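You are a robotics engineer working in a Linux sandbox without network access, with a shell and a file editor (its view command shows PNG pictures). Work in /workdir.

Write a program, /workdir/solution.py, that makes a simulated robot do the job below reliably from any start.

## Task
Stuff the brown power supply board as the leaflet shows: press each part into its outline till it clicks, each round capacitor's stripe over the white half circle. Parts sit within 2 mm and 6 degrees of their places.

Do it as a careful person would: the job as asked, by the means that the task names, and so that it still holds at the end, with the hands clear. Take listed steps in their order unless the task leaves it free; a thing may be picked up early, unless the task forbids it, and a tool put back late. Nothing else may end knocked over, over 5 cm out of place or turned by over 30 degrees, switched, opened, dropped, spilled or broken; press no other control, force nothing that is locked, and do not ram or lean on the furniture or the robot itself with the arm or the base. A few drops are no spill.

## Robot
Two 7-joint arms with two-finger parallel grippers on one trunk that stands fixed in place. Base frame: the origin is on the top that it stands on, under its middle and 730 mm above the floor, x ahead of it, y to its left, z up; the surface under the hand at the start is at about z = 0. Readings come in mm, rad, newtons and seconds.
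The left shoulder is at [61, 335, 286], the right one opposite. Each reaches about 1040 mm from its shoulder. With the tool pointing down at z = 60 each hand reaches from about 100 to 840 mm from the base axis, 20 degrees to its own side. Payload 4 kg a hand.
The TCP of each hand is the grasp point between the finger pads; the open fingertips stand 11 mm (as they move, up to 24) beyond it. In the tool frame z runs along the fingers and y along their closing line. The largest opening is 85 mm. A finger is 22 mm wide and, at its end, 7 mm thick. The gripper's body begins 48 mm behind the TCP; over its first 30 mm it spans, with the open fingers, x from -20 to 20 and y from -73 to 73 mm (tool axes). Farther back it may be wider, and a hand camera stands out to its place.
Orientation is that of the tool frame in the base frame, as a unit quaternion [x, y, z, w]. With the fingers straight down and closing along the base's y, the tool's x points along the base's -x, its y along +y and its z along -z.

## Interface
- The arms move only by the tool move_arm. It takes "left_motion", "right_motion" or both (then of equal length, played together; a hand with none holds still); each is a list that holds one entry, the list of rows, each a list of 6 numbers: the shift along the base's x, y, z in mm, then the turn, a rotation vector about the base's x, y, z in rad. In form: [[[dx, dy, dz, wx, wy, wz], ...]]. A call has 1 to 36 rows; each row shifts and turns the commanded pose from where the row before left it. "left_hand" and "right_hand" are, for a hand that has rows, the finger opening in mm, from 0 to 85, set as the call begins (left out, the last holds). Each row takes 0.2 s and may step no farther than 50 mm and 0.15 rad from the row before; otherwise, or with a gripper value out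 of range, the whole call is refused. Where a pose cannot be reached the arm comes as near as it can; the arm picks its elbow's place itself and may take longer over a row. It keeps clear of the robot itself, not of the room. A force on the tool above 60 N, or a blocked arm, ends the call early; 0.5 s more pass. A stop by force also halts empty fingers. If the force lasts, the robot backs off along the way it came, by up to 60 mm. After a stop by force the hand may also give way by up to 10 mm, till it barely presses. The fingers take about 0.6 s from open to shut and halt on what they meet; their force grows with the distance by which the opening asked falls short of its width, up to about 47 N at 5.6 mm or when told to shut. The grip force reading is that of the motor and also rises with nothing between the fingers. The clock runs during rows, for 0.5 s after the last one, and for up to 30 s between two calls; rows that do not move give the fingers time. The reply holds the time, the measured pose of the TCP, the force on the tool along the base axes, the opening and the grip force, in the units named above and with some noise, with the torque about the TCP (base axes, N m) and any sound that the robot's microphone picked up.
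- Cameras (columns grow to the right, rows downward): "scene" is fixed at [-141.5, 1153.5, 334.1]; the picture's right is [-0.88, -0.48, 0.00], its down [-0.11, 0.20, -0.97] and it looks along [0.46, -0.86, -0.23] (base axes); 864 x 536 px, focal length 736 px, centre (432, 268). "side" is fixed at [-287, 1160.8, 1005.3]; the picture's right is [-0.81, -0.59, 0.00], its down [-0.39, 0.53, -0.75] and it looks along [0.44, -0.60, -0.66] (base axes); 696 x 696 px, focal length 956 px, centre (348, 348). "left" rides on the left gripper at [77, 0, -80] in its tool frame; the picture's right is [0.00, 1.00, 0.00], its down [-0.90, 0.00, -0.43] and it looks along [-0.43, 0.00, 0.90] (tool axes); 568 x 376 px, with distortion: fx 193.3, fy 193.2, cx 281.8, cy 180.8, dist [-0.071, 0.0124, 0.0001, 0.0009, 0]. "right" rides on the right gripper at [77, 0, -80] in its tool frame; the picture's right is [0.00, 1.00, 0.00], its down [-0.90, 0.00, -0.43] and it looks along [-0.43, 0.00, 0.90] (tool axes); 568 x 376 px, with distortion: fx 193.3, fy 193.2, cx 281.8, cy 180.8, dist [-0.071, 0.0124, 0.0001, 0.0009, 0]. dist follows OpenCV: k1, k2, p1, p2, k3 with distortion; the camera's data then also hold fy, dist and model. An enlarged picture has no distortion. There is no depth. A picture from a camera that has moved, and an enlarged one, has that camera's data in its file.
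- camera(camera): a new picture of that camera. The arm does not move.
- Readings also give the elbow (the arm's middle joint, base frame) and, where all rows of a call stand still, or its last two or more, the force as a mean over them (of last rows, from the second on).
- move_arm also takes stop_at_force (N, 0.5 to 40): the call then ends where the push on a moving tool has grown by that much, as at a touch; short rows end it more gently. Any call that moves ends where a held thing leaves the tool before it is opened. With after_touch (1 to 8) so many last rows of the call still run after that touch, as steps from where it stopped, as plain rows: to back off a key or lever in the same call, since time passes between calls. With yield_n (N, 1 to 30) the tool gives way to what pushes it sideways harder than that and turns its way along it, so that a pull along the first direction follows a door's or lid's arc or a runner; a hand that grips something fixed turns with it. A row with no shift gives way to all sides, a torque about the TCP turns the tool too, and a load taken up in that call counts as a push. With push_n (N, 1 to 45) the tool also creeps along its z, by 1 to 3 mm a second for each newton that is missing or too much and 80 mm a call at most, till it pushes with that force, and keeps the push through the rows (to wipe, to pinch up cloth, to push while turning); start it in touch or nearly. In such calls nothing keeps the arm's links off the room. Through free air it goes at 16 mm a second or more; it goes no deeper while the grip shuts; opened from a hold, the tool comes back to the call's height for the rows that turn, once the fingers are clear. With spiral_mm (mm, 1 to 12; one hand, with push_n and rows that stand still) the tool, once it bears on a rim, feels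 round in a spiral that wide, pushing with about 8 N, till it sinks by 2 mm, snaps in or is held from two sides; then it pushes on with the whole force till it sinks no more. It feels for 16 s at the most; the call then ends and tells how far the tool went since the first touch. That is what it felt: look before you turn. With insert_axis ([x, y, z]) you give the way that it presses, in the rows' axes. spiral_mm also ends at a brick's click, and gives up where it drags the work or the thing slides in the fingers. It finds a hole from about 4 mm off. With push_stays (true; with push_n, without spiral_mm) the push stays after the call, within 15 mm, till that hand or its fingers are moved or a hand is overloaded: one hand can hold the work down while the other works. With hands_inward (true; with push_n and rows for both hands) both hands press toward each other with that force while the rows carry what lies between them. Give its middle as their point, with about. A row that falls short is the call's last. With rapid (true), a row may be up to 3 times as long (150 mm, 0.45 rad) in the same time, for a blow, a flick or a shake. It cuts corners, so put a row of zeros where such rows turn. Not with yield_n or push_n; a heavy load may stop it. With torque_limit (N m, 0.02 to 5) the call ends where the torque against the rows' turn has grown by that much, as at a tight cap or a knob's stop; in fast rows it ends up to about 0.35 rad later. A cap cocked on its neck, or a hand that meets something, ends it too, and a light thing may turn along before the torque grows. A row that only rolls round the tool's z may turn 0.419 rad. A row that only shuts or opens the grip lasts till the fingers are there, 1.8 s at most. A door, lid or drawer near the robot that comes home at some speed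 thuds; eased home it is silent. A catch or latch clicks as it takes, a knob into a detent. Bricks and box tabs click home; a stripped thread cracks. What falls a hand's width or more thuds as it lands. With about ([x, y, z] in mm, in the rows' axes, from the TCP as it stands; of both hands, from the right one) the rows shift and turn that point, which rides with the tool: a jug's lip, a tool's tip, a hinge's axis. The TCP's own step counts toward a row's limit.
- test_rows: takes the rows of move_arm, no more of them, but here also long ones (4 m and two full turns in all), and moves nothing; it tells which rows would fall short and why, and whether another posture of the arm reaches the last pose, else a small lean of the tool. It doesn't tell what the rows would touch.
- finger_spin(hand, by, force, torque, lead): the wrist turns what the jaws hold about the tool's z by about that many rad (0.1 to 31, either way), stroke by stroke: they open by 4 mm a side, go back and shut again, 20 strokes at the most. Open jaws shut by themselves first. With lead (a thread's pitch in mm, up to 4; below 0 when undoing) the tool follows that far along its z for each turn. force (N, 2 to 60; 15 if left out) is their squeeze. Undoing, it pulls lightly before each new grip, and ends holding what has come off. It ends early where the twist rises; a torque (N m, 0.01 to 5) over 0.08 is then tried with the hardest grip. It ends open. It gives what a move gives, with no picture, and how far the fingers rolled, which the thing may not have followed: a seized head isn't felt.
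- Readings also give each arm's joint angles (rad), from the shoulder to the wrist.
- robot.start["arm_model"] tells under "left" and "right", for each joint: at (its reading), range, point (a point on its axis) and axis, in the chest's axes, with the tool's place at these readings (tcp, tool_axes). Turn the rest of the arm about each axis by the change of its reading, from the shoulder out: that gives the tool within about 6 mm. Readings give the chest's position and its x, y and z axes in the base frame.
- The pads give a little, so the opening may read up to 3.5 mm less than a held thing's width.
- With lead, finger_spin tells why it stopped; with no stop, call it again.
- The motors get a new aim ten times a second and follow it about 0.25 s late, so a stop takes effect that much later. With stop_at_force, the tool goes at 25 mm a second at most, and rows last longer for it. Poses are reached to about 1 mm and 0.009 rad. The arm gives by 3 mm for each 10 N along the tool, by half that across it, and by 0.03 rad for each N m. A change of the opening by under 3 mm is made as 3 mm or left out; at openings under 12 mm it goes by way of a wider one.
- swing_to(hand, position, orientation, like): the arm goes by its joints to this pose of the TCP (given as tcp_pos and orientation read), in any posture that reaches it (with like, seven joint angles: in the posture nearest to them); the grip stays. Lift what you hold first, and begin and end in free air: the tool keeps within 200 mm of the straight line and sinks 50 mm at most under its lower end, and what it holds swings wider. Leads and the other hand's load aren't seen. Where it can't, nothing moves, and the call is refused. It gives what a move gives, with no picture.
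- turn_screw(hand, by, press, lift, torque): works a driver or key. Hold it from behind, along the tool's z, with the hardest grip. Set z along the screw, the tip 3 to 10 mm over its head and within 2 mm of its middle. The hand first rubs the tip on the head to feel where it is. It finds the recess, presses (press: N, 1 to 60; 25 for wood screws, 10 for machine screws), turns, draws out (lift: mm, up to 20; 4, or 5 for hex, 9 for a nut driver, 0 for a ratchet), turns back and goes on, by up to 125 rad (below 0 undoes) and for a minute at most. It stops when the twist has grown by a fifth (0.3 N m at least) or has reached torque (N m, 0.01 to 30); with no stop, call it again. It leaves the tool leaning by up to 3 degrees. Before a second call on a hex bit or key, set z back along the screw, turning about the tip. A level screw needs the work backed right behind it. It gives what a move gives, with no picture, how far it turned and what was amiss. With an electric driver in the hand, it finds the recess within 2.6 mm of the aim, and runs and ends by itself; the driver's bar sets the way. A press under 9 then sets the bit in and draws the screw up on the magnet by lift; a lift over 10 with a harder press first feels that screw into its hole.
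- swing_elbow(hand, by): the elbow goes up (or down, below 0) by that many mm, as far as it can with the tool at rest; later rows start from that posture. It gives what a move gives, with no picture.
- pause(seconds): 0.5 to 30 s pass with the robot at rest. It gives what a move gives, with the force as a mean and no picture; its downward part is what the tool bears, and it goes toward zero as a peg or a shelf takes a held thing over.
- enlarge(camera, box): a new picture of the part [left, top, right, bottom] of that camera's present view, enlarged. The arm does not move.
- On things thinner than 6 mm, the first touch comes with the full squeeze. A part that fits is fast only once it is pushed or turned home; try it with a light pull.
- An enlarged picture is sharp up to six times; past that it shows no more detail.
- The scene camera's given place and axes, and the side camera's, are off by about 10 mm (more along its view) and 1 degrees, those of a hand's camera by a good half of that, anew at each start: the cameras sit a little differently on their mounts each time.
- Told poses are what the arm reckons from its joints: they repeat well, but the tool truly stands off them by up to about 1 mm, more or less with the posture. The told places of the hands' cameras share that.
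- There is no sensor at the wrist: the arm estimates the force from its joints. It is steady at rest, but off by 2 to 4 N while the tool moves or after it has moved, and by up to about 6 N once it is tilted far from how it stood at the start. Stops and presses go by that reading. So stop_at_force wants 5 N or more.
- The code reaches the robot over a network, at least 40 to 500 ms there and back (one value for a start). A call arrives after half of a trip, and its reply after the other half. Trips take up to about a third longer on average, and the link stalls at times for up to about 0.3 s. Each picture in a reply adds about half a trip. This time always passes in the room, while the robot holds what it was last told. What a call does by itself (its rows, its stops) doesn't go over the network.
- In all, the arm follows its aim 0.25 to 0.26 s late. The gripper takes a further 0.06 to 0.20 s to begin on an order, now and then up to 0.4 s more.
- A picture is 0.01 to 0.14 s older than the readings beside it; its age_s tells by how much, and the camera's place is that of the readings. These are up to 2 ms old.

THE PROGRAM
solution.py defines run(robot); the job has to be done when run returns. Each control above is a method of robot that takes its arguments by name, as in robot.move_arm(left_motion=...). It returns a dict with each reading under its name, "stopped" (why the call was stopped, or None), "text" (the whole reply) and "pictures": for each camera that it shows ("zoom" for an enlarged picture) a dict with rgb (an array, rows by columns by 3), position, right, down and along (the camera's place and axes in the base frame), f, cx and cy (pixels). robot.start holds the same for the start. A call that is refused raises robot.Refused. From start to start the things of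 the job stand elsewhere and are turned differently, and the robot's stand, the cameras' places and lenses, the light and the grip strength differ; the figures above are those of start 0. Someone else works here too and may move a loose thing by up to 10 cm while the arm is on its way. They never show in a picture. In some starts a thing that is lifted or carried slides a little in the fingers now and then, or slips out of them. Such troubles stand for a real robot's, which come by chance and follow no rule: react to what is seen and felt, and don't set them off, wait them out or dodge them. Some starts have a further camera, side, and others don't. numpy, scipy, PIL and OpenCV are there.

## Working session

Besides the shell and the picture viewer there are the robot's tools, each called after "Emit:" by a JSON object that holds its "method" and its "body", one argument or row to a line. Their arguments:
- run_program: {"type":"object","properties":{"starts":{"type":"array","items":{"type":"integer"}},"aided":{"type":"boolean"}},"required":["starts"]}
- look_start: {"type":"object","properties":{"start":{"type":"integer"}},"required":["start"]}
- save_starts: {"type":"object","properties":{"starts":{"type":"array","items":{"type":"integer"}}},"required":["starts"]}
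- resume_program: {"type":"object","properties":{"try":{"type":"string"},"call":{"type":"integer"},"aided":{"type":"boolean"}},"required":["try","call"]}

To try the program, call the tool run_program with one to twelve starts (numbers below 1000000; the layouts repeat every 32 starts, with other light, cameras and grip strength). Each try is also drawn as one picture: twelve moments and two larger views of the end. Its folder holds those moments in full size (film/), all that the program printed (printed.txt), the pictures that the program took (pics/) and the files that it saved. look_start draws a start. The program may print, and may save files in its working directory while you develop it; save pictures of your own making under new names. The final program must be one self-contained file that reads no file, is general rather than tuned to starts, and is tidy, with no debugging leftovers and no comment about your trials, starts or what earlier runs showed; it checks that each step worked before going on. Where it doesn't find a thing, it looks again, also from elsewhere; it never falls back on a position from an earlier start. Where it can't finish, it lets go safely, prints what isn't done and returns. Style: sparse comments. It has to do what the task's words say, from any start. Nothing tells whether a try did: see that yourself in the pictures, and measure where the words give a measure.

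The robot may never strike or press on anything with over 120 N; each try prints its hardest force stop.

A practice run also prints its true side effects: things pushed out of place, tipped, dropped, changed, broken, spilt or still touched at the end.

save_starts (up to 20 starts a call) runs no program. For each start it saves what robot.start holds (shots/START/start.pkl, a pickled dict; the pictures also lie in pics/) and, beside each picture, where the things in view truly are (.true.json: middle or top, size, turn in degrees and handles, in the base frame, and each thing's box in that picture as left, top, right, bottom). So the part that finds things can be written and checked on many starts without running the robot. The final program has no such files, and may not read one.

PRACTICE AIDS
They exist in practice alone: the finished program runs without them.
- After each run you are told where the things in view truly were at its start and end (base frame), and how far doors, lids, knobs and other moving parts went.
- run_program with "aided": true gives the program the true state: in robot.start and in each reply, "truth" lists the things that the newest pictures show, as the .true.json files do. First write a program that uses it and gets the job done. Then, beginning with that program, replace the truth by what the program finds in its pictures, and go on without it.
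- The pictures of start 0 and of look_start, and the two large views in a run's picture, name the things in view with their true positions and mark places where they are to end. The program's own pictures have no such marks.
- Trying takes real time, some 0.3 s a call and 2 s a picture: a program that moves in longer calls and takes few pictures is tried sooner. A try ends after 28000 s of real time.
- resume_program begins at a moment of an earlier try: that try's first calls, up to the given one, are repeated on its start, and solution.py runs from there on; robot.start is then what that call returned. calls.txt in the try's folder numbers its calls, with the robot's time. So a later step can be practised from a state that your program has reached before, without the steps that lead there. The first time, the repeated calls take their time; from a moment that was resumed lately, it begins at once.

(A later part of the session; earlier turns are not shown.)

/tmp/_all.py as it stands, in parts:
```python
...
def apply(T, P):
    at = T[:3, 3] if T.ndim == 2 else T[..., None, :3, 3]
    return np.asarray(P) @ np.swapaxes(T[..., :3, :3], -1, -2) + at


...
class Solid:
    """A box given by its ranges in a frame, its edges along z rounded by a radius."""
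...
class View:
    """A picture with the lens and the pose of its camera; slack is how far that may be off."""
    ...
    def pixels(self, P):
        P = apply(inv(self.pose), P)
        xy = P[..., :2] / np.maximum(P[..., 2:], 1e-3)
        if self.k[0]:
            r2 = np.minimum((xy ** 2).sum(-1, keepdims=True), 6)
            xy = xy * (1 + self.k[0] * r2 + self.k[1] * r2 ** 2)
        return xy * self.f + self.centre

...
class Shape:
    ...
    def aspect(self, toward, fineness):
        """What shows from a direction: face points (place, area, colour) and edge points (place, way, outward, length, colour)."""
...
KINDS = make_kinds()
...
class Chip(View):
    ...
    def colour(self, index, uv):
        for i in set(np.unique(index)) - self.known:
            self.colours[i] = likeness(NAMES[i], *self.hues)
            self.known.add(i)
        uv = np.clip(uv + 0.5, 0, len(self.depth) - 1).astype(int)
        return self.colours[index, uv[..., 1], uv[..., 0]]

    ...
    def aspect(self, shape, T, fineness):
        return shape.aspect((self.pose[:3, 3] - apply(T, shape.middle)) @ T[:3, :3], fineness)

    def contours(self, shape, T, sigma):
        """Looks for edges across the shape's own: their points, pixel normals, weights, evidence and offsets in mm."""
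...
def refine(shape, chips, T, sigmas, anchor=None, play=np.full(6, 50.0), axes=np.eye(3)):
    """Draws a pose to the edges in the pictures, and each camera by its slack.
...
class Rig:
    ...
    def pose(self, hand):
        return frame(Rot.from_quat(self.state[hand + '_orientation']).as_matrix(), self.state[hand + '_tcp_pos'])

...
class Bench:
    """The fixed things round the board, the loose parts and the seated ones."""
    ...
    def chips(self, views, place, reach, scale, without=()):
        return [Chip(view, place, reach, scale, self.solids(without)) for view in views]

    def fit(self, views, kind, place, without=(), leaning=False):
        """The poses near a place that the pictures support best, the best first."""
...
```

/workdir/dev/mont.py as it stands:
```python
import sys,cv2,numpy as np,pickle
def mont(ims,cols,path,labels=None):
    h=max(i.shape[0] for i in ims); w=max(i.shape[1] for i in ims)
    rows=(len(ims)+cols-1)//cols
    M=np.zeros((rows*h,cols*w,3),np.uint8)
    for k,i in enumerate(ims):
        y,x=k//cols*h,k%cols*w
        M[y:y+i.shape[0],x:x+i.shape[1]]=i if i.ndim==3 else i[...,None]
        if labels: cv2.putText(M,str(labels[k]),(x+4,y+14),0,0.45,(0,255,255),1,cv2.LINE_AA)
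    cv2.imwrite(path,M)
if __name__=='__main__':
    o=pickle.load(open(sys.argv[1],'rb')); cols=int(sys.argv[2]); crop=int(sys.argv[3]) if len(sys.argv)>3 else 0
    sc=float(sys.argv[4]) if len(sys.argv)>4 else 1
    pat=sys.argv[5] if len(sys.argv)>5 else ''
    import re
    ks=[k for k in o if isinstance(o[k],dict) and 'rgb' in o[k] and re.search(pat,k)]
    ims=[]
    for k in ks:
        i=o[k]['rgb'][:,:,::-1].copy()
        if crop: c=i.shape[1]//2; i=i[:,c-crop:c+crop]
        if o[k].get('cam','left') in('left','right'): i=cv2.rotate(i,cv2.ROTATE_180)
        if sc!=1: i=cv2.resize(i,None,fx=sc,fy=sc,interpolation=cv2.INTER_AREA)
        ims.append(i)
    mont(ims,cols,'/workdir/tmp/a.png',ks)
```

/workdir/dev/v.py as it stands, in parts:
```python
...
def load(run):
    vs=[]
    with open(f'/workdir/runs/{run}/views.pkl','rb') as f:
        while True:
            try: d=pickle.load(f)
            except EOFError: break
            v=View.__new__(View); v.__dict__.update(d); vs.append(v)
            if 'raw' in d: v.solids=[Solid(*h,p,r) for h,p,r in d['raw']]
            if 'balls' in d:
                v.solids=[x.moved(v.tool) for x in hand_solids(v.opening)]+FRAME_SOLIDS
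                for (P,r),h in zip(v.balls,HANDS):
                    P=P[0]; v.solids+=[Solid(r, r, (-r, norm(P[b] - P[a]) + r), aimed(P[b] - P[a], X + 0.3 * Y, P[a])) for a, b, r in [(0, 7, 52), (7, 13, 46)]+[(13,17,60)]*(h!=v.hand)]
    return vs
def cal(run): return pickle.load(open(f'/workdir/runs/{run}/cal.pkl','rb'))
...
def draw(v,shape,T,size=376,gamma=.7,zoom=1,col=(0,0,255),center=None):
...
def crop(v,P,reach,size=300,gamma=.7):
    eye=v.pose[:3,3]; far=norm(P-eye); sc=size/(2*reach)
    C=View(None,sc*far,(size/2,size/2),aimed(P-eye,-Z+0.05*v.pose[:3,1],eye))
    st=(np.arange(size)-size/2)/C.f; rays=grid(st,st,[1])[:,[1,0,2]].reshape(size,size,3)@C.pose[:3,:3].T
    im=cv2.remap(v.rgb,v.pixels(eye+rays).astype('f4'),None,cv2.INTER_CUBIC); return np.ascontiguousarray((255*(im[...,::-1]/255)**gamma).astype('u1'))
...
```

```bash
cd /workdir && cat >> dev/v.py <<'EOF'
def fits(run):
    out=[]
    with open(f'/workdir/runs/{run}/fits.pkl','rb') as f:
        while True:
            try: out.append(pickle.load(f))
            except EOFError: break
    return out
def views_n(run,ns):
    out={}
    with open(f'/workdir/runs/{run}/views.pkl','rb') as f:
        while len(out)<len(set(ns)):
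            try: d=pickle.load(f)
            except EOFError: break
            if d['n'] in ns:
                v=View.__new__(View); v.__dict__.update(d); v.solids=[Solid(*h,p,r) for h,p,r in d['raw']]; out[d['n']]=v
    return out
def sheet(ims,cols,path='/workdir/tmp/a.png'):
    h,w=ims[0].shape[:2]; rows=-(-len(ims)//cols); S=np.zeros((rows*h,cols*w,3),'u1')
    for i,im in enumerate(ims): S[i//cols*h:(i//cols+1)*h,i%cols*w:(i%cols+1)*w]=im
    cv2.imwrite(path,S)
def label(im,t): cv2.putText(im,t,(3,14),0,0.45,(0,0,0),3); cv2.putText(im,t,(3,14),0,0.45,(0,255,255),1); return im
def benched(run):
    c=cal(run); b=Bench(c['board'])
    for k,L in c['fixed'].items(): setattr(b,k,[Solid(*h,p,r) for h,p,r in L])
    return b
EOF
cat > dev/sf.py <<'EOF'
exec(open('/workdir/dev/v.py').read())
run=sys.argv[1]; ns=[int(a) for a in sys.argv[2:]]
F=[f for f in fits(run) if f[1] in ns]
V=views_n(run,[n for f in F for n,_ in f[5]])
size=int(os.environ.get('S',260))
sheet([label(draw(V[n],KINDS[f[2]],f[3],size),'%d/%d %s %.2f'%(f[1],n,f[0],f[4])) for f in F for n,_ in f[5]],int(os.environ.get('C',5)))
EOF
python3 dev/sf.py 021_start0 376 381 404 412 416 444 467 469 473 522 576 578 583 585; grep -v "^inspect clue" runs/021_start0/log.txt | cut -c1-170 | sed -n 91,150p
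```

```text
TROUBLE 1245 a held part is not made out
load right score 0.66 [0.1 0.4] [ 0.   -0.04 -0.05] #594 err [ 0.4 -0.7 -1.2]
approach right [ 0.46 -0.2  -8.78] 0.42 [-0.9 -2.4  1.4] stopped in row 6 (right hand): the force on the tool changed by as much as was asked; the commanded pose now lies
inspect revisit ['long'] [380.   -60.    23.07] long score 0.79 lead 0.25 3 [386.07 -58.68  18.06] [-0.    1.   -0.01] 1286
== ('long', 97, -60) 1286 long [386.07 -58.68  18.06] left give cost 1.9 w 30.0 gap 4.5 [-1.  0.  0.] down [-0.01 -0.   -1.  ]
hover score 1.03 [-0.52  0.34  0.06] 0.3 #616 err [-0.4  0.5 -0.9]
approach left [0.19 0.21 0.61] 0.23 [ 0.7 -1.3  0. ] None
grip left 30.0 30.0 47.3 [ 0.8 -0.8  0.3]
load left score 0.85 [0.5 2.1] [-0.35  0.17  0.33] #622 err [-0.8  0.1 -0.7]
load left score 0.84 [0.2 1.7] [ 0.11  0.09 -0.1 ] #624 err [-0.2 -0.1 -0.8]
measure left 1 score 0.84 lead 0.19 [ 0.47 -0.3   0.4 ] 1.6 #628 err [ 0.3 -0.4 -0.6]
measure left 2 score 0.76 lead 0.24 [ 0.17 -0.08  1.26] 1.2 #635 err [ 0.1 -0.1  0.5]
approach right [-0.73 -0.14 -0.5 ] 0.32 [-0.1 -1.6  0.3] None
grip right 10.0 9.6 47.0 [-1.  -2.5  0.6]
load right score 0.43 [0.5 2.9] [-0.08 -0.11  0.5 ] #643 err [-0.7 -0.6  0.9]
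measure right 1 score 0.62 lead 0.31 [0.03 0.12 0.06] 1.9 #645 err [-0.6 -0.5  1. ]
load right score 0.46 [0.4 0.8] [ 0.16 -0.02 -0.31] #646 err [-0.4 -0.7  1. ]
load right score 0.44 [0.3 0.4] [-0.19 -0.02  0.23] #650 err [ 0.6 -0.5  0.3]
approach right [-0.37  0.21  0.09] 0.38 [-0.1 -0.1  0.9] None
spiral [0.04 0.22 0.83] [ 0.6 -0.6  2.1] ['chest axes: [[1.0, 0.0, 0.0], [0.0, 1.0, 0.0], [0.0, 0.0, 1.0]]', 'stopped in row 2 (right hand): it sank and bears again, or i
 push [ 0.1  0.1 -0.1] [ 0.2 -1.8  4.6] None 
 push [ 0.2  0.1 -0.2] [-0.2 -2.8  7.6] None 
 push [ 0.3  0.1 -0.3] [-0.7 -4.2 11.3] None 
 push [ 0.1 -0.4 -1.2] [-1.1 -6.7 12.5] None heard: snap
seated True score 0.82 [-0.11 -0.08  0.15] 0.7 #661 err [-0.4 -0.5  0.7]
== ('short', -108, 58) 1397 short [471.13  92.16   5.15] right give cost 2.3 w 14.0 gap 4.5 [-1.  0.  0.] down [-0.01 -0.01 -1.  ]
hover score 1.16 [-0.18  0.23 -0.04] 0.6 #666 err [-0.7 -0.5  0.2]
approach right [-0.6   0.04 -0.55] 0.17 [-0.2 -0.8  0.3] None
grip right 14.0 14.4 47.1 [-0.2 -0.8  0.5]
load right score 0.34 [ 4.1 14.5] [-3.36  0.09 -2.36] #672 err [-1.7 -3.6  2.8]
TROUBLE 1416 the other hand cannot take a part
load right score 0.18 [0.1 4.9] [0.13 0.01 0.02] #674 err [-0.9 -2.7  3.8]
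recover a part does not sit in the fingers as expected
stand the left arm finds no free way
stand the left arm finds no free way
stand the left arm finds no free way
stand the left arm finds no free way
stand the left arm finds no free way
stand the left arm finds no free way
stand the left arm finds no free way
stand the left arm finds no free way
follow no camera gets a look at a part
stand the left arm finds no free way
stand the left arm finds no free way
stand the left arm finds no free way
stand the left arm finds no free way
stand the left arm finds no free way
stand the left arm finds no free way
stand the left arm finds no free way
stand the left arm finds no free way
stand the left arm finds no free way
stand the left arm finds no free way
stand the left arm finds no free way
END 2 cpu 166.152489051 time 2037.7
```

View /workdir/tmp/a.png

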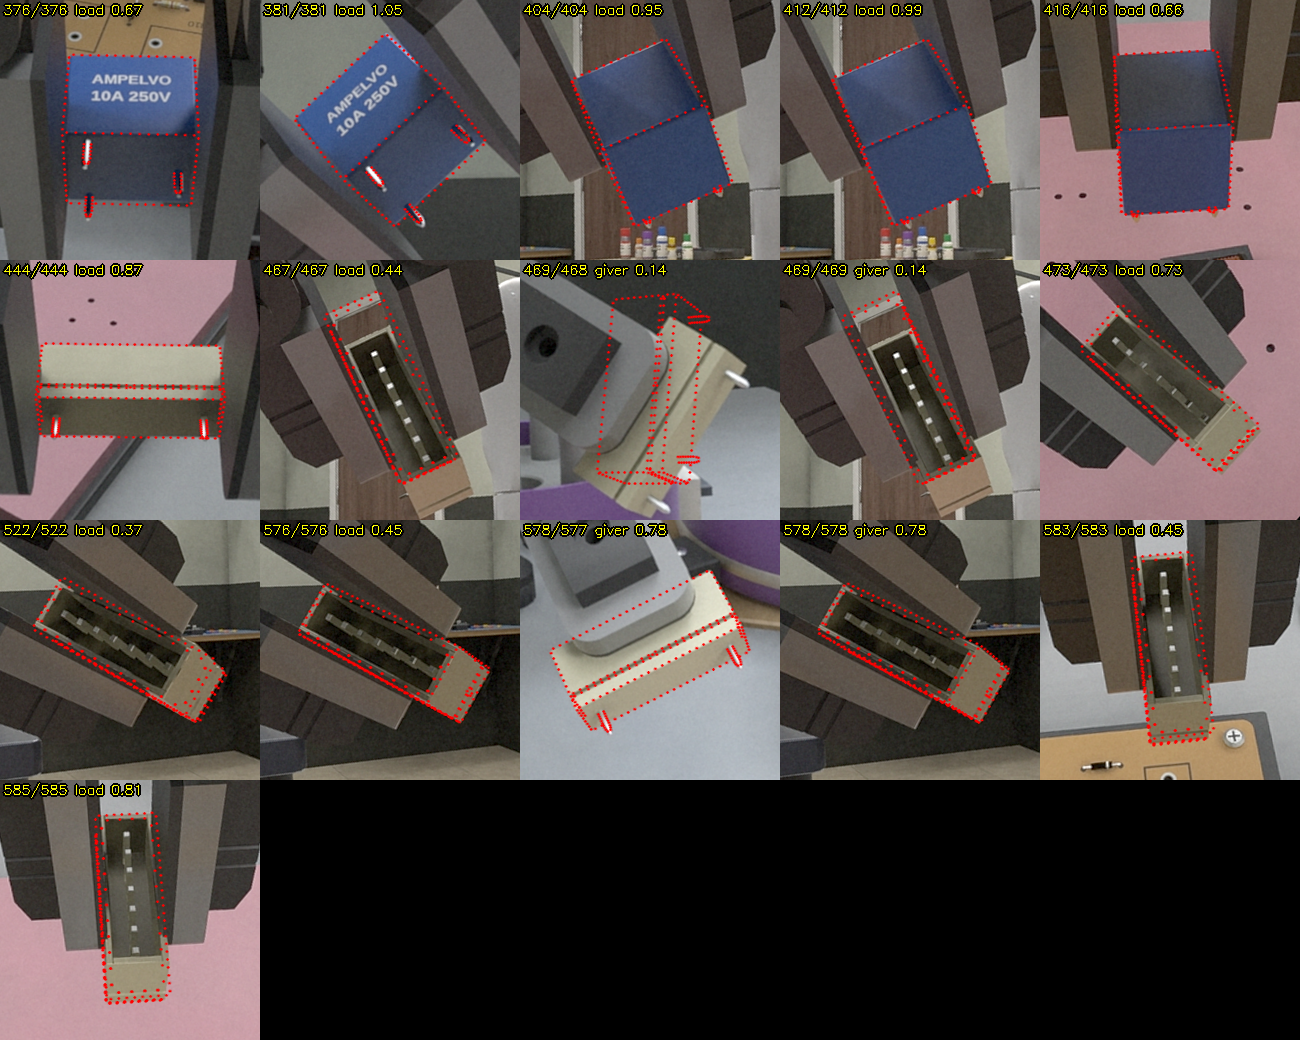

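```bash
cd /workdir && for s in 2 4 5; do echo "--- $s"; grep -E "^(==|TROUBLE|spiral|seated|grip|recover|lacking|inspect rev)" runs/021_start$s/log.txt | cut -c1-125 | head -42; done; grep -c "^inspect clue" runs/021_start*/log.txt; grep -h "refused" runs/021_*/log.txt | head -5
```

```text
--- 2
lacking [] # 359
== ('relay', -104, 6) 639 relay [193.82 538.98   8.3 ] left give cost 2.0 w 19.0 gap 4.5 [-1. -0.  0.] down [ 0.06 -0.25 -0.9
grip left 19.0 18.9 42.0 [0.4 1.3 2.3]
grip right 19.0 19.2 42.5 [-2.3  1.7  0.1]
spiral [-0.22  1.74  0.5 ] [-0.9  1.2  2.6] ['chest axes: [[1.0, 0.0, 0.0], [0.0, 1.0, 0.0], [0.0, 0.0, 1.0]]', 'stopped in r
seated False score 1.11 [ 0.43 -0.04 -0.15] 0.5 #419 err [ 0.8 -0.4 -1.2]
== ('long', 97, -60) 786 long [449.78 330.88   5.12] left give cost 2.6 w 30.0 gap 4.5 [-1.  0. -0.] down [ 0.   -0.02 -1.  ]
grip left 30.0 30.0 42.7 [0.9 0.5 0.6]
grip right 10.0 9.6 42.9 [-2.4  2.5  0.4]
TROUBLE 848 a held part is not made out
inspect revisit ['long'] [ 400.   -160.     23.07] long score 0.81 lead 0.42 3 [ 399.38 -178.44   18.15] [-0.01 -1.   -0.  ] 
== ('long', 97, -60) 886 long [ 399.38 -178.44   18.15] right give cost 2.1 w 30.0 gap 4.5 [-1.  0. -0.] down [ 0.01 -0.01 -1
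grip right 30.0 30.0 42.1 [-1.   0.5  1.1]
grip left 10.0 9.6 42.6 [-0.4  2.2  3. ]
TROUBLE 939 a part does not sit in the fingers as expected
inspect revisit ['long'] [ 400.   -160.     23.07] long score 0.74 lead 0.33 3 [ 392.89 -151.2    18.11] [ 0.01  1.   -0.  ] 
== ('long', 97, -60) 976 long [ 392.89 -151.2    18.11] right give cost 1.9 w 30.0 gap 4.5 [1. 0. 0.] down [ 0.   -0.01 -1.  
grip right 30.0 30.0 43.3 [-0.3 -2.2  2.5]
grip left 10.0 9.6 42.8 [-2.5  3.   0.2]
TROUBLE 1025 a held part is not made out
inspect revisit ['long'] [ 380.   -160.     23.07] long score 0.70 lead 0.15 3 [ 371.23 -161.87   18.08] [-0.    1.   -0.01] 
== ('long', 97, -60) 1064 long [ 371.23 -161.87   18.08] right give cost 1.9 w 30.0 gap 4.5 [1. 0. 0.] down [ 0.01 -0.   -1. 
grip right 30.0 30.0 43.0 [-0.1  0.2  2.2]
grip left 10.0 9.6 42.8 [-0.7  1.  -0.8]
spiral [-0.06  0.64  0.94] [0.7 1.6 2.9] ['chest axes: [[1.0, 0.0, 0.0], [0.0, 1.0, 0.0], [0.0, 0.0, 1.0]]', 'stopped in row 
seated True score 0.89 [-0.59  0.01  0.15] 0.3 #639 err [-0.3 -0.4  0.5]
== ('short', -108, 58) 1140 short [398.58  -7.85   5.2 ] right give cost 2.3 w 14.0 gap 4.5 [-1.  0.  0.] down [-0.01  0.02 -
grip right 14.0 14.4 42.9 [ 0.2 -0.9  0.3]
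grip left 10.0 9.6 42.7 [-0.7  2.1  1.1]
TROUBLE 1199 a part does not sit in the fingers as expected
inspect revisit ['short'] [380.   -40.    10.07] short score 1.04 lead 0.41 3 [378.84 -43.06   5.18] [-0.01  1.   -0.02] 1236
== ('short', -108, 58) 1236 short [378.84 -43.06   5.18] right give cost 2.3 w 14.0 gap 4.5 [1. 0. 0.] down [ 0.02 -0.01 -1. 
grip right 14.0 14.4 42.6 [-1.  -1.1  2.4]
TROUBLE 1264 a held part is not made out
inspect revisit ['short'] [380. -40.   5.] short score 1.01 lead 0.36 3 [378.93 -37.32   5.14] [-0.01  1.   -0.01] 1299
== ('short', -108, 58) 1299 short [378.93 -37.32   5.14] right give cost 2.3 w 14.0 gap 4.5 [1. 0. 0.] down [ 0.02  0.   -1. 
grip right 14.0 14.4 43.4 [ 0.7 -0.4  1.4]
grip left 10.0 9.6 42.5 [-0.6  3.6  0.9]
TROUBLE 1349 a part does not sit in the fingers as expected
recover a part does not sit in the fingers as expected
--- 4
lacking [] # 387
== ('relay', -104, 6) 741 relay [372.56 575.67   8.01] left give cost 6.7 w 0.9 gap 4.5 [1. 0. 0.] down [ 0.03 -0.26 -0.97]
grip left 0.9 0.0 32.1 [0.7 1.1 4.6]
TROUBLE 764 a part slipped out
== ('relay', -104, 6) 788 relay [370.7  574.43   8.11] left move cost 6.9 w 20.0 gap 4.5 [0. 0. 1.] down [ 0.   -0.01 -1.  ]
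grip left 20.0 20.5 40.2 [0.7 0.3 2.3]
inspect revisit ['relay'] [380.  20.   8.] relay score 0.93 lead 0.09 3 [381.23  20.13   8.09] [ 0.    1.   -0.01] 841
== ('relay', -104, 6) 841 relay [381.23  20.13   8.09] right give cost 1.7 w 19.0 gap 4.5 [1. 0. 0.] down [ 0.01  0.01 -1.  ]
grip right 19.0 18.7 40.2 [ 0.8  1.4 -0.3]
grip left 19.0 19.1 39.0 [0.9 2.4 4.1]
spiral [ 0.88 -2.42  1.23] [0.4 0.6 0.9] ['chest axes: [[1.0, 0.0, 0.0], [0.0, 1.0, 0.0], [0.0, 0.0, 1.0]]', 'stopped in row 
seated True score 1.06 [-1.04 -0.28 -0.12] 0.4 #516 err [-0.9 -0.9  0.3]
== ('long', 97, -60) 978 long [148.11 243.48   5.05] right move cost 4.7 w 30.0 gap 4.5 [1. 0. 0.] down [-0.19  0.18 -0.97]
grip right 30.0 29.9 39.8 [ 0.4  1.5 -0.8]
inspect revisit ['long'] [380.  20.   5.] long score 1.02 lead 0.29 3 [379.    19.9    5.02] [ 0.  1. -0.] 1031
== ('long', 97, -60) 1031 long [379.    19.9    5.02] left give cost 1.8 w 30.0 gap 4.5 [1. 0. 0.] down [-0. -0. -1.]
grip left 30.0 29.9 39.9 [-0.5  1.1  1.8]
grip right 10.0 9.7 39.9 [-0.6  0.6 -0.3]
spiral [-0.8   0.24  0.3 ] [1.1 1.3 0.1] ['chest axes: [[1.0, 0.0, 0.0], [0.0, 1.0, 0.0], [0.0, 0.0, 1.0]]', 'stopped in row 
seated True score 0.91 [-0.03  0.14  0.2 ] 0.5 #595 err [-0.1 -0.3  0.9]
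== ('short', -108, 58) 1122 short [285.17  41.35   5.24] right give cost 2.4 w 14.0 gap 4.5 [-1.  0.  0.] down [-0.02  0.01 -
grip right 14.0 14.3 39.7 [-1.1  1.4 -0.4]
grip left 10.0 9.7 39.3 [2.6 3.2 1.4]
TROUBLE 1177 a part does not sit in the fingers as expected
inspect revisit ['short'] [380.    20.    10.07] short score 1.04 lead 0.51 3 [369.02  23.8    5.09] [0.01 1.   0.  ] 1215
== ('short', -108, 58) 1215 short [369.02  23.8    5.09] right give cost 2.4 w 14.0 gap 4.5 [1. 0. 0.] down [-0.01 -0.01 -1. 
grip right 14.0 14.3 39.8 [-1.   0.4 -0.6]
TROUBLE 1245 a held part is not made out
inspect revisit ['short'] [380.  20.   5.] short score 0.99 lead 0.32 3 [374.32  22.57   5.11] [-0.01 -1.   -0.01] 1288
== ('short', -108, 58) 1288 short [374.32  22.57   5.11] right give cost 2.3 w 14.0 gap 4.5 [-1.  0. -0.] down [-0.01 -0.01 -
grip right 14.0 14.3 39.5 [-0.4  2.  -0.5]
TROUBLE 1317 a held part is not made out
inspect revisit ['short'] [380.  20.   5.] short score 0.26 lead 0.02 3 [367.99  30.14  10.82] [-0.47  0.09  0.88] 1358
== ('short', -108, 58) 1423 short [356.29  20.14   6.14] right give cost 2.0 w 10.0 gap 4.5 [0. 1. 0.] down [ 0.01 -0.   -1. 
grip right 10.0 9.7 39.7 [ 1.   2.2 -2.4]
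TROUBLE 1442 a part does not sit in the fingers as expected
recover a part does not sit in the fingers as expected
--- 5
lacking [] # 383
== ('relay', -104, 6) 652 relay [428.66 474.78   8.12] left move cost 4.1 w 19.0 gap 4.5 [1. 0. 0.] down [ 0.01  0.   -1.  ]
grip left 19.0 18.7 40.4 [-0.5 -0.8  0.7]
inspect revisit ['relay'] [360.  40.  21.] relay score 0.67 lead 0.05 4 [359.68  39.    21.11] [-0.    1.   -0.01] 715
== ('relay', -104, 6) 715 relay [359.68  39.    21.11] right give cost 1.4 w 19.0 gap 4.5 [-1.  0.  0.] down [ 0.   -0.01 -1.
grip right 19.0 18.7 40.0 [-0.8  3.  -0.7]
grip left 16.0 15.6 40.2 [-0.8 -0.3  0.9]
TROUBLE 808 a part does not sit in the fingers as expected
inspect revisit ['relay'] [380.  40.  25.] relay score 0.62 lead 0.06 3 [380.98  40.37  25.2 ] [-0.01  0.02  1.  ] 844
== ('relay', -104, 6) 844 relay [380.98  40.37  25.2 ] left seat cost 0.7 w 16.0 gap 4.5 [ 0. -1.  0.] down [ 0.03  0.   -1. 
grip left 16.0 15.6 39.7 [ 0.4 -0.5  0.1]
TROUBLE 892 no camera gets a look at a part
inspect revisit ['relay'] [380.  40.  25.] relay score 0.60 lead 0.05 3 [379.23  39.27  25.21] [-0.01  0.02  1.  ] 934
== ('relay', -104, 6) 934 relay [379.23  39.27  25.21] left seat cost 0.7 w 16.0 gap 4.5 [ 0. -1.  0.] down [ 0.03  0.   -1. 
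grip left 16.0 15.6 39.5 [ 0.5 -0.3  1. ]
spiral [-0.72 -0.44 -0.41] [ 0.2 -0.3  1.6] ['chest axes: [[1.0, 0.0, 0.0], [0.0, 1.0, 0.0], [0.0, 0.0, 1.0]]', 'stopped in r
seated True score 1.18 [-0.03  0.03 -0.6 ] 0.5 #576 err [0.  0.1 0. ]
== ('long', 97, -60) 981 long [259.54 766.8    5.21] left give cost 1.8 w 30.0 gap 4.5 [-1.  0.  0.] down [ 0.    0.02 -1.  ]
grip left 30.0 29.9 39.9 [-0.2 -0.5  1.8]
grip right 10.0 9.6 39.9 [-2.2  1.9 -1. ]
TROUBLE 1032 a held part is not made out
inspect revisit ['long'] [360.    40.    23.07] long score 0.53 lead 0.33 3 [370.49  40.37  18.08] [ 0.    1.   -0.01] 1066
== ('long', 97, -60) 1186 long [370.51  40.45  18.07] left give cost 1.9 w 30.0 gap 4.5 [-1.  0.  0.] down [-0.01  0.   -1.  
grip left 30.0 29.9 39.5 [ 0.3 -0.4  2.1]
grip right 10.0 9.6 40.0 [-1.9  3.2 -1.3]
spiral [-0.72  0.35  0.02] [-1.2  2.3 -0.7] ['chest axes: [[1.0, 0.0, 0.0], [0.0, 1.0, 0.0], [0.0, 0.0, 1.0]]', 'stopped in r
seated True score 0.80 [-0.04  0.26 -0.  ] 1.6 #765 err [0.3 0.3 0.4]
== ('short', -108, 58) 1301 short [ 98.48 131.74   5.03] right give cost 2.3 w 14.0 gap 4.5 [-1.  0.  0.] down [-0. -0. -1.]
grip right 14.0 14.3 39.6 [-2.   3.   1.1]
grip left 10.0 9.6 39.7 [0.  0.5 1.4]
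TROUBLE 1350 a part does not sit in the fingers as expected
inspect revisit ['short'] [360.    40.    23.07] short score 0.82 lead 0.32 3 [373.4   37.33  18.15] [-0.02  1.    0.  ] 1386
== ('short', -108, 58) 1386 short [373.4   37.33  18.15] right give cost 2.4 w 14.0 gap 4.5 [1. 0. 0.] down [-0.   -0.02 -1. 
grip right 14.0 14.3 40.0 [-1.3  3.1 -1.3]
grip left 10.0 9.6 39.9 [-1.4 -0.6  2.1]
TROUBLE 1445 a part does not sit in the fingers as expected
inspect revisit ['short'] [360.    40.    23.07] short score 0.81 lead 0.36 3 [372.42  34.31  18.15] [-0.02  1.    0.  ] 1483
== ('short', -108, 58) 1483 short [372.42  34.31  18.15] right give cost 2.4 w 14.0 gap 4.5 [1. 0. 0.] down [-0.01 -0.02 -1. 
grip right 14.0 14.3 39.4 [-0.9  4.3 -0.7]
grip left 10.0 9.6 39.4 [-0.1 -1.2  2.1]
TROUBLE 1543 a part does not sit in the fingers as expected
inspect revisit ['short'] [380.    40.    23.07] short score 0.82 lead 0.23 3 [377.46  46.58  18.1 ] [-0.01  1.    0.01] 1581
runs/021_start0/log.txt:28
runs/021_start2/log.txt:28
runs/021_start4/log.txt:36
runs/021_start5/log.txt:56
refused right [ 2.31 -0.44  1.7   1.78 -0.93  2.02  1.52] [ 1.41 -0.14  0.79  1.45 -0.54  1.38  1.05] it found no way there; nothing moved
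refused right [ 1.86 -0.28  1.25  1.62 -0.73  1.7   1.29] [ 1.41 -0.14  0.79  1.45 -0.54  1.38  1.05] it found no way there; nothing moved
refused left [ 0.78  0.55 -0.03  1.77  0.03  0.83  1.08] [ 0.51  0.3   0.    2.19 -0.99  0.66 -1.87] it found no way there; nothing moved
refused left [ 1.08 -0.03 -0.18  2.    0.31  0.95 -0.65] [ 1.36  0.02 -0.68  1.25  0.46  1.94 -0.66] it found no way there; nothing moved
refused left [ 1.26 -0.01 -0.39  1.63  0.39  1.45 -0.65] [ 1.36  0.02 -0.68  1.25  0.46  1.94 -0.66] it found no way there; nothing moved
```

```bash
cd /workdir && cat > tmp/t.py <<'EOF'
exec(open('/workdir/dev/v.py').read())
ims=[]
for run in ['021_start0','021_start2','021_start4','021_start5']:
    F=[f for f in fits(run) if f[2]=='short' and f[4]<0.45][:4]
    V=views_n(run,[n for f in F for n,_ in f[5]])
    ims+=[label(draw(V[n],KINDS[f[2]],f[3],220,gamma=1),'%s %d/%d %s %.2f'%(run[-1],f[1],n,f[0],f[4])) for f in F for n,_ in f[5]][:6]
L=[v for v in load('021_start5') if v.tag=='revisit']
for v in L[:4]: ims.append(crop(v,np.array([360,39,21.]),22,220,1))
for v in L[10:13]: ims.append(crop(v,np.array([370,40,18.]),25,220,1))
sheet(ims,6)
EOF
python3 tmp/t.py
```

```text
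(no output)
```

View /workdir/tmp/a.png

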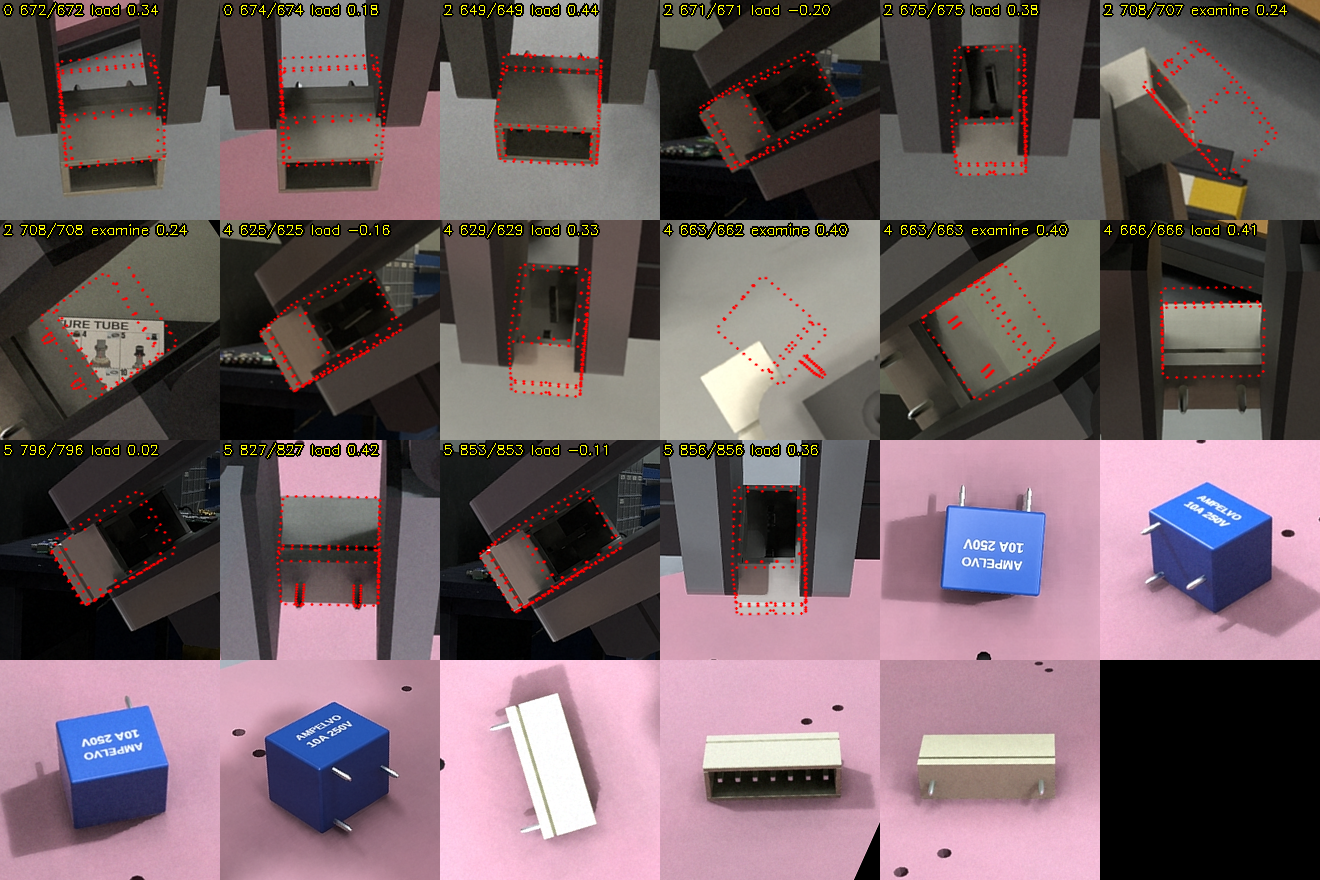

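```bash
cd /workdir && head -8 runs/021_start5/log.txt | cut -c1-200; grep "^inspect clue" runs/021_start5/log.txt | cut -c14-150 | head -40; cat > tmp/t.py <<'EOF'
exec(open('/workdir/dev/v.py').read())
b=benched('021_start5')
L=[v for v in load('021_start5') if v.tag=='revisit']
k=KINDS['relay']; V=L[:4]
f=b.fit(V,k,np.array([360,39,21.]))[0]; print(f.score,f.middle)
ch=b.chips(V,f.middle,30,4.5); T=refine(k,ch,f.pose,(.5,.35,.3))
for c,v in zip(ch,V):
    _,_,length,shown,ev,off=c.contours(k,T,.3); fa=c.aspect(k,T,9)[0]; P=apply(T,fa[:,:3]); uv=c.pixels(P)
    print(v.hand,c.pose[:3,3]-c.told[:3,3],length@shown,length*shown@ev,np.sqrt(c.faint),c.colour(fa[:,4].astype(int),uv).mean(),c.scale,v.white)
sheet([draw(c,k,T,330) for c in ch],4)
EOF
python3 tmp/t.py
```

```text
adjust [98] rms 0.10181282243626397 [-2.59  1.01  4.84  0.15  0.27  0.04 -0.    0.    0.   -0.    0.    0.    0.14 -4.78  0.01 -0.   -0.   -0.1 ] [0. 0. 0. 0. 0. 0.]
adjust [98, 104, 96] rms 0.10094223330497545 [ 0.18 -1.56  7.49  0.26  0.4  -0.19  0.    0.   -0.   -0.   -0.   -0.   -4.08  2.79  0.03  0.15  0.02  0.22] [0.04 0.02 0.05 0.02 0.01 0.  ]
adjust [98, 104, 96, 58] rms 0.09822973025282282 [ 0.16 -1.56  7.49  0.26  0.4  -0.18  0.67 -3.49 -7.46 -0.26 -1.19 -0.52 -0.    0.02  0.02  0.02  0.01 -0.01] [0.04 0.02 0.05 0.   0.   0.  ]
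adjust [98, 104, 96, 58, 52, 56] rms 0.09309757753653049 [ 0.17 -1.6   7.38  0.25  0.41 -0.16  0.8  -3.78 -7.61 -0.3  -1.18 -0.52  0.09  0.01  0.15 -0.01  0.   -0.02] [0.13 0.14 0.06 0.02 0.01 0.01]
pad [378.25  34.25   0.  ] 136.49999999999994 268.49999999999994 0.05119142813223025
pad [-224.75   33.5     0.  ] 136.50000000000006 267.0 0.05119142813223025
leaflet [ 84.96 206.04   0.95] 0.4809017
inspect clue 1 blue 3.29 428.6 474.8 11.0 ['relay'] [428.55 474.78  11.  ] relay score 1.01 lead 0.17 3 [428.66 474.78   8.12] [ 0.    1.   -0.01] 105
1 blue 3.29 428.6 474.8 11.0 ['relay'] [428.55 474.78  11.  ] relay score 1.01 lead 0.17 3 [428.66 474.78   8.12] [ 0.    1.   -0.01] 105
2 green 3.23 147.5 557.8 11.0 ['green'] [147.46 557.84  11.  ] green score 1.03 lead 0.21 3 [148.19 554.64   7.97] [ 0.99  0.13 -0.  ] 12
3 green 3.22 372.0 741.9 11.0 ['green'] [372.04 741.91  11.  ] green score 1.04 lead 0.17 3 [366.42 741.52   7.92] [-0.77  0.64 -0.  ] 13
4 red 3.18 570.2 646.2 11.0 ['red'] [570.23 646.23  11.  ] red score 1.07 lead 0.27 3 [572.77 652.97   5.77] [-0.01  1.    0.  ] 162
5 green 3.12 419.7 -48.6 11.0 ['green'] [419.75 -48.58  11.  ] green score 1.05 lead 0.33 3 [420.07 -53.73  11.03] [ 0.92 -0.29 -0.27] 17
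6 red 3.11 116.4 491.5 11.0 ['red'] [116.45 491.49  11.  ] red score 0.97 lead 0.19 3 [113.9  493.15   5.78] [-0.01  1.    0.  ] 194
7 teal 2.49 181.5 315.1 11.0 ['teal'] [181.49 315.09  11.  ] teal score 0.97 lead 0.17 3 [181.49 312.68   9.4 ] [ 0.    1.   -0.08] 214
8 yellow 2.49 463.9 362.1 11.0 ['yellow', 'large'] [463.92 362.06  11.  ] yellow score 1.04 lead 0.15 3 [464.25 361.05   6.53] [-0.02 -1.
9 yellow 2.46 591.0 596.3 11.0 ['yellow', 'large'] [591.05 596.32  11.  ] yellow score 1.07 lead 0.13 3 [591.64 594.62   6.26] [ 0.01 -1.
10 cream 2.38 269.5 767.6 11.0 ['long', 'short'] [269.45 767.57  11.  ] long score 0.93 lead 0.34 3 [259.54 766.8    5.21] [ 0.    1.   -
11 yellow 2.05 319.3 183.4 11.0 ['yellow', 'large'] [319.28 183.42  11.  ] large score 0.98 lead 0.14 3 [313.04 188.69  19.13] [0. 0. 1.]
12 brown 2.02 166.8 43.5 11.0 ['brown'] [166.76  43.47  11.  ] brown score 0.94 lead 0.20 3 [156.24  49.05  12.49] [ 1.   -0.08  0.  ] 34
13 red 1.02 518.8 732.5 11.0 ['red'] [518.79 732.45  11.  ] red score -0.45 lead -0.45 2 [517.37 731.23  13.22] [-0.05 -0.67 -0.74] 366
14 copper 1.98 472.2 309.7 11.0 ['choke'] [472.18 309.7   11.  ] choke score 1.13 lead 0.61 3 [473.48 307.26   9.03] [-0.    1.   -0.04] 
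15 copper 1.68 517.2 734.0 11.0 ['choke'] [517.18 733.97  11.  ] choke score 1.12 lead 0.63 3 [517.84 732.26   9.05] [-0.01  1.   -0.03] 
16 dark 1.67 420.7 258.3 11.0 ['black', 'choke', 'teal'] [420.71 258.32  11.  ] black score 1.06 lead 0.27 3 [417.68 262.34   6.26] [ 1. 
17 dark 1.63 158.4 368.1 11.0 ['black', 'choke', 'teal'] [158.39 368.07  11.  ] black score 1.01 lead 0.26 3 [160.86 367.28   6.29] [ 1. 
18 dark 1.20 388.7 544.1 11.0 ['black', 'choke', 'teal', 'short', 'sink'] [388.7  544.14  11.  ] black score 0.25 lead 0.04 3 [391.86 544
19 dark 1.15 289.0 544.2 11.0 ['black', 'choke', 'teal', 'short', 'sink'] [288.98 544.2   11.  ] black score 0.25 lead 0.07 3 [302.3  547
20 dark 1.08 244.3 544.0 11.0 ['black', 'choke', 'teal', 'short', 'sink'] [244.34 544.01  11.  ] black score 0.35 lead 0.04 3 [238.48 541
21 dark 1.03 335.3 543.9 11.0 ['black', 'choke', 'teal', 'short', 'sink'] [335.31 543.87  11.  ] black score 0.38 lead 0.00 3 [340.32 557
22 any 1.48 159.3 128.9 11.0 ['sink', 'short', 'black', 'long'] [159.33 128.9   11.  ] sink score 1.06 lead 0.10 3 [162.03 126.38   7.51]
23 any 1.22 209.4 432.6 11.0 ['sink', 'short', 'black', 'long'] [209.41 432.56  11.  ] sink score 0.94 lead 0.15 3 [194.03 443.58   7.5 ]
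24 any 1.21 100.8 133.6 11.0 ['sink', 'short', 'black', 'long'] [100.82 133.55  11.  ] short score 0.98 lead 0.35 3 [ 98.48 131.74   5.03
1 cream 2.10 370.9 40.8 24.0 ['long', 'short'] [370.91  40.82  24.  ] long score 0.55 lead 0.20 3 [370.52  40.36  18.28] [ 0.   -1.   -0.
2 any 0.72 186.1 59.9 11.0 ['sink', 'short', 'black', 'long'] [186.12  59.94  11.  ] short score 0.31 lead 0.01 3 [182.39  66.28  24.58] 
3 cream 0.45 303.0 303.7 41.3 ['long', 'short'] [302.99 303.72  41.3 ] short score 0.26 lead 0.02 2 [298.42 309.63  26.19] [-0.   -0.01 -
1 cream 1.47 370.5 43.1 24.0 ['long', 'short'] [370.54  43.13  24.  ] long score 0.64 lead 0.17 3 [370.51  40.45  18.07] [-0.    1.   -0.
1 any 0.59 332.7 16.2 24.0 ['sink', 'short', 'black', 'long'] [332.65  16.25  24.  ] short score 0.50 lead 0.28 3 [332.02  15.36  20.07] 
2 any 0.46 69.7 -8.3 11.0 ['sink', 'short', 'black', 'long'] [69.65 -8.33 11.  ] black score 0.25 lead 0.03 3 [ 47.72 -20.06   2.8 ] [-0.
1 any 0.59 338.1 17.5 24.0 ['sink', 'short', 'black', 'long'] [338.13  17.49  24.  ] short score 0.49 lead 0.28 3 [331.91  15.29  20.08] 
1 dark 1.06 266.6 540.2 11.0 ['black', 'choke', 'teal', 'short'] [266.56 540.16  11.  ] black score 0.38 lead 0.00 3 [270.96 547.21  21.8
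2 any 0.90 522.5 500.8 11.0 ['sink', 'short', 'black', 'long'] [522.52 500.75  11.  ] short score 0.33 lead 0.03 3 [526.08 516.21   7.27]
3 any 0.65 268.8 540.8 11.0 ['sink', 'short', 'black', 'long'] [268.85 540.85  11.  ] black score 0.41 lead 0.01 3 [267.69 547.15  25.12]
4 any 0.61 518.4 374.6 11.0 ['sink', 'short', 'black', 'long'] [518.37 374.64  11.  ] short score 0.42 lead 0.03 3 [522.29 385.72  11.28]
5 any 0.58 225.4 527.2 11.0 ['sink', 'short', 'black', 'long'] [225.38 527.16  11.  ] black score 0.31 lead 0.01 3 [233.11 529.78   3.04]
6 any 0.52 261.9 469.3 41.3 ['sink', 'short', 'black', 'long'] [261.92 469.31  41.3 ] short score 0.30 lead 0.04 2 [263.44 465.74  29.17]
1 cream 0.65 -7.6 93.2 11.0 ['long', 'short'] [-7.61 93.21 11.  ] short score 0.21 lead 0.05 2 [-14.3   81.24   8.64] [ 0.46 -0.13  0.88]
2 any 0.59 518.4 392.0 11.0 ['sink', 'short', 'black', 'long'] [518.45 391.96  11.  ] short score 0.53 lead 0.01 3 [518.95 391.63  16.42]
3 any 0.58 230.0 392.0 11.0 ['sink', 'short', 'black', 'long'] [230.03 392.03  11.  ] short score 0.23 lead 0.00 3 [226.59 394.91  18.31]
0.6792755813190229 [359.68  39.    21.42]
left [0.2  0.16 0.06] 0.99999994 0.6970433784484544 0.018 0.94569963 4.5 [0.95 1.   1.05]
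right [ 0.06 -0.08  0.02] 0.9999998 0.4453757928562366 0.018 0.6398422 4.5 [0.95 1.   1.06]
right [-0.16  0.13  0.07] 0.99999994 0.4660537359323503 0.018 0.6411921 4.5 [0.95 1.   1.06]
left [-0.1  -0.21 -0.16] 1.0 0.5043465803798893 0.018 0.68528986 4.5 [0.95 1.   1.05]<string>:34: RuntimeWarning: invalid value encountered in power
<string>:34: RuntimeWarning: invalid value encountered in cast
```

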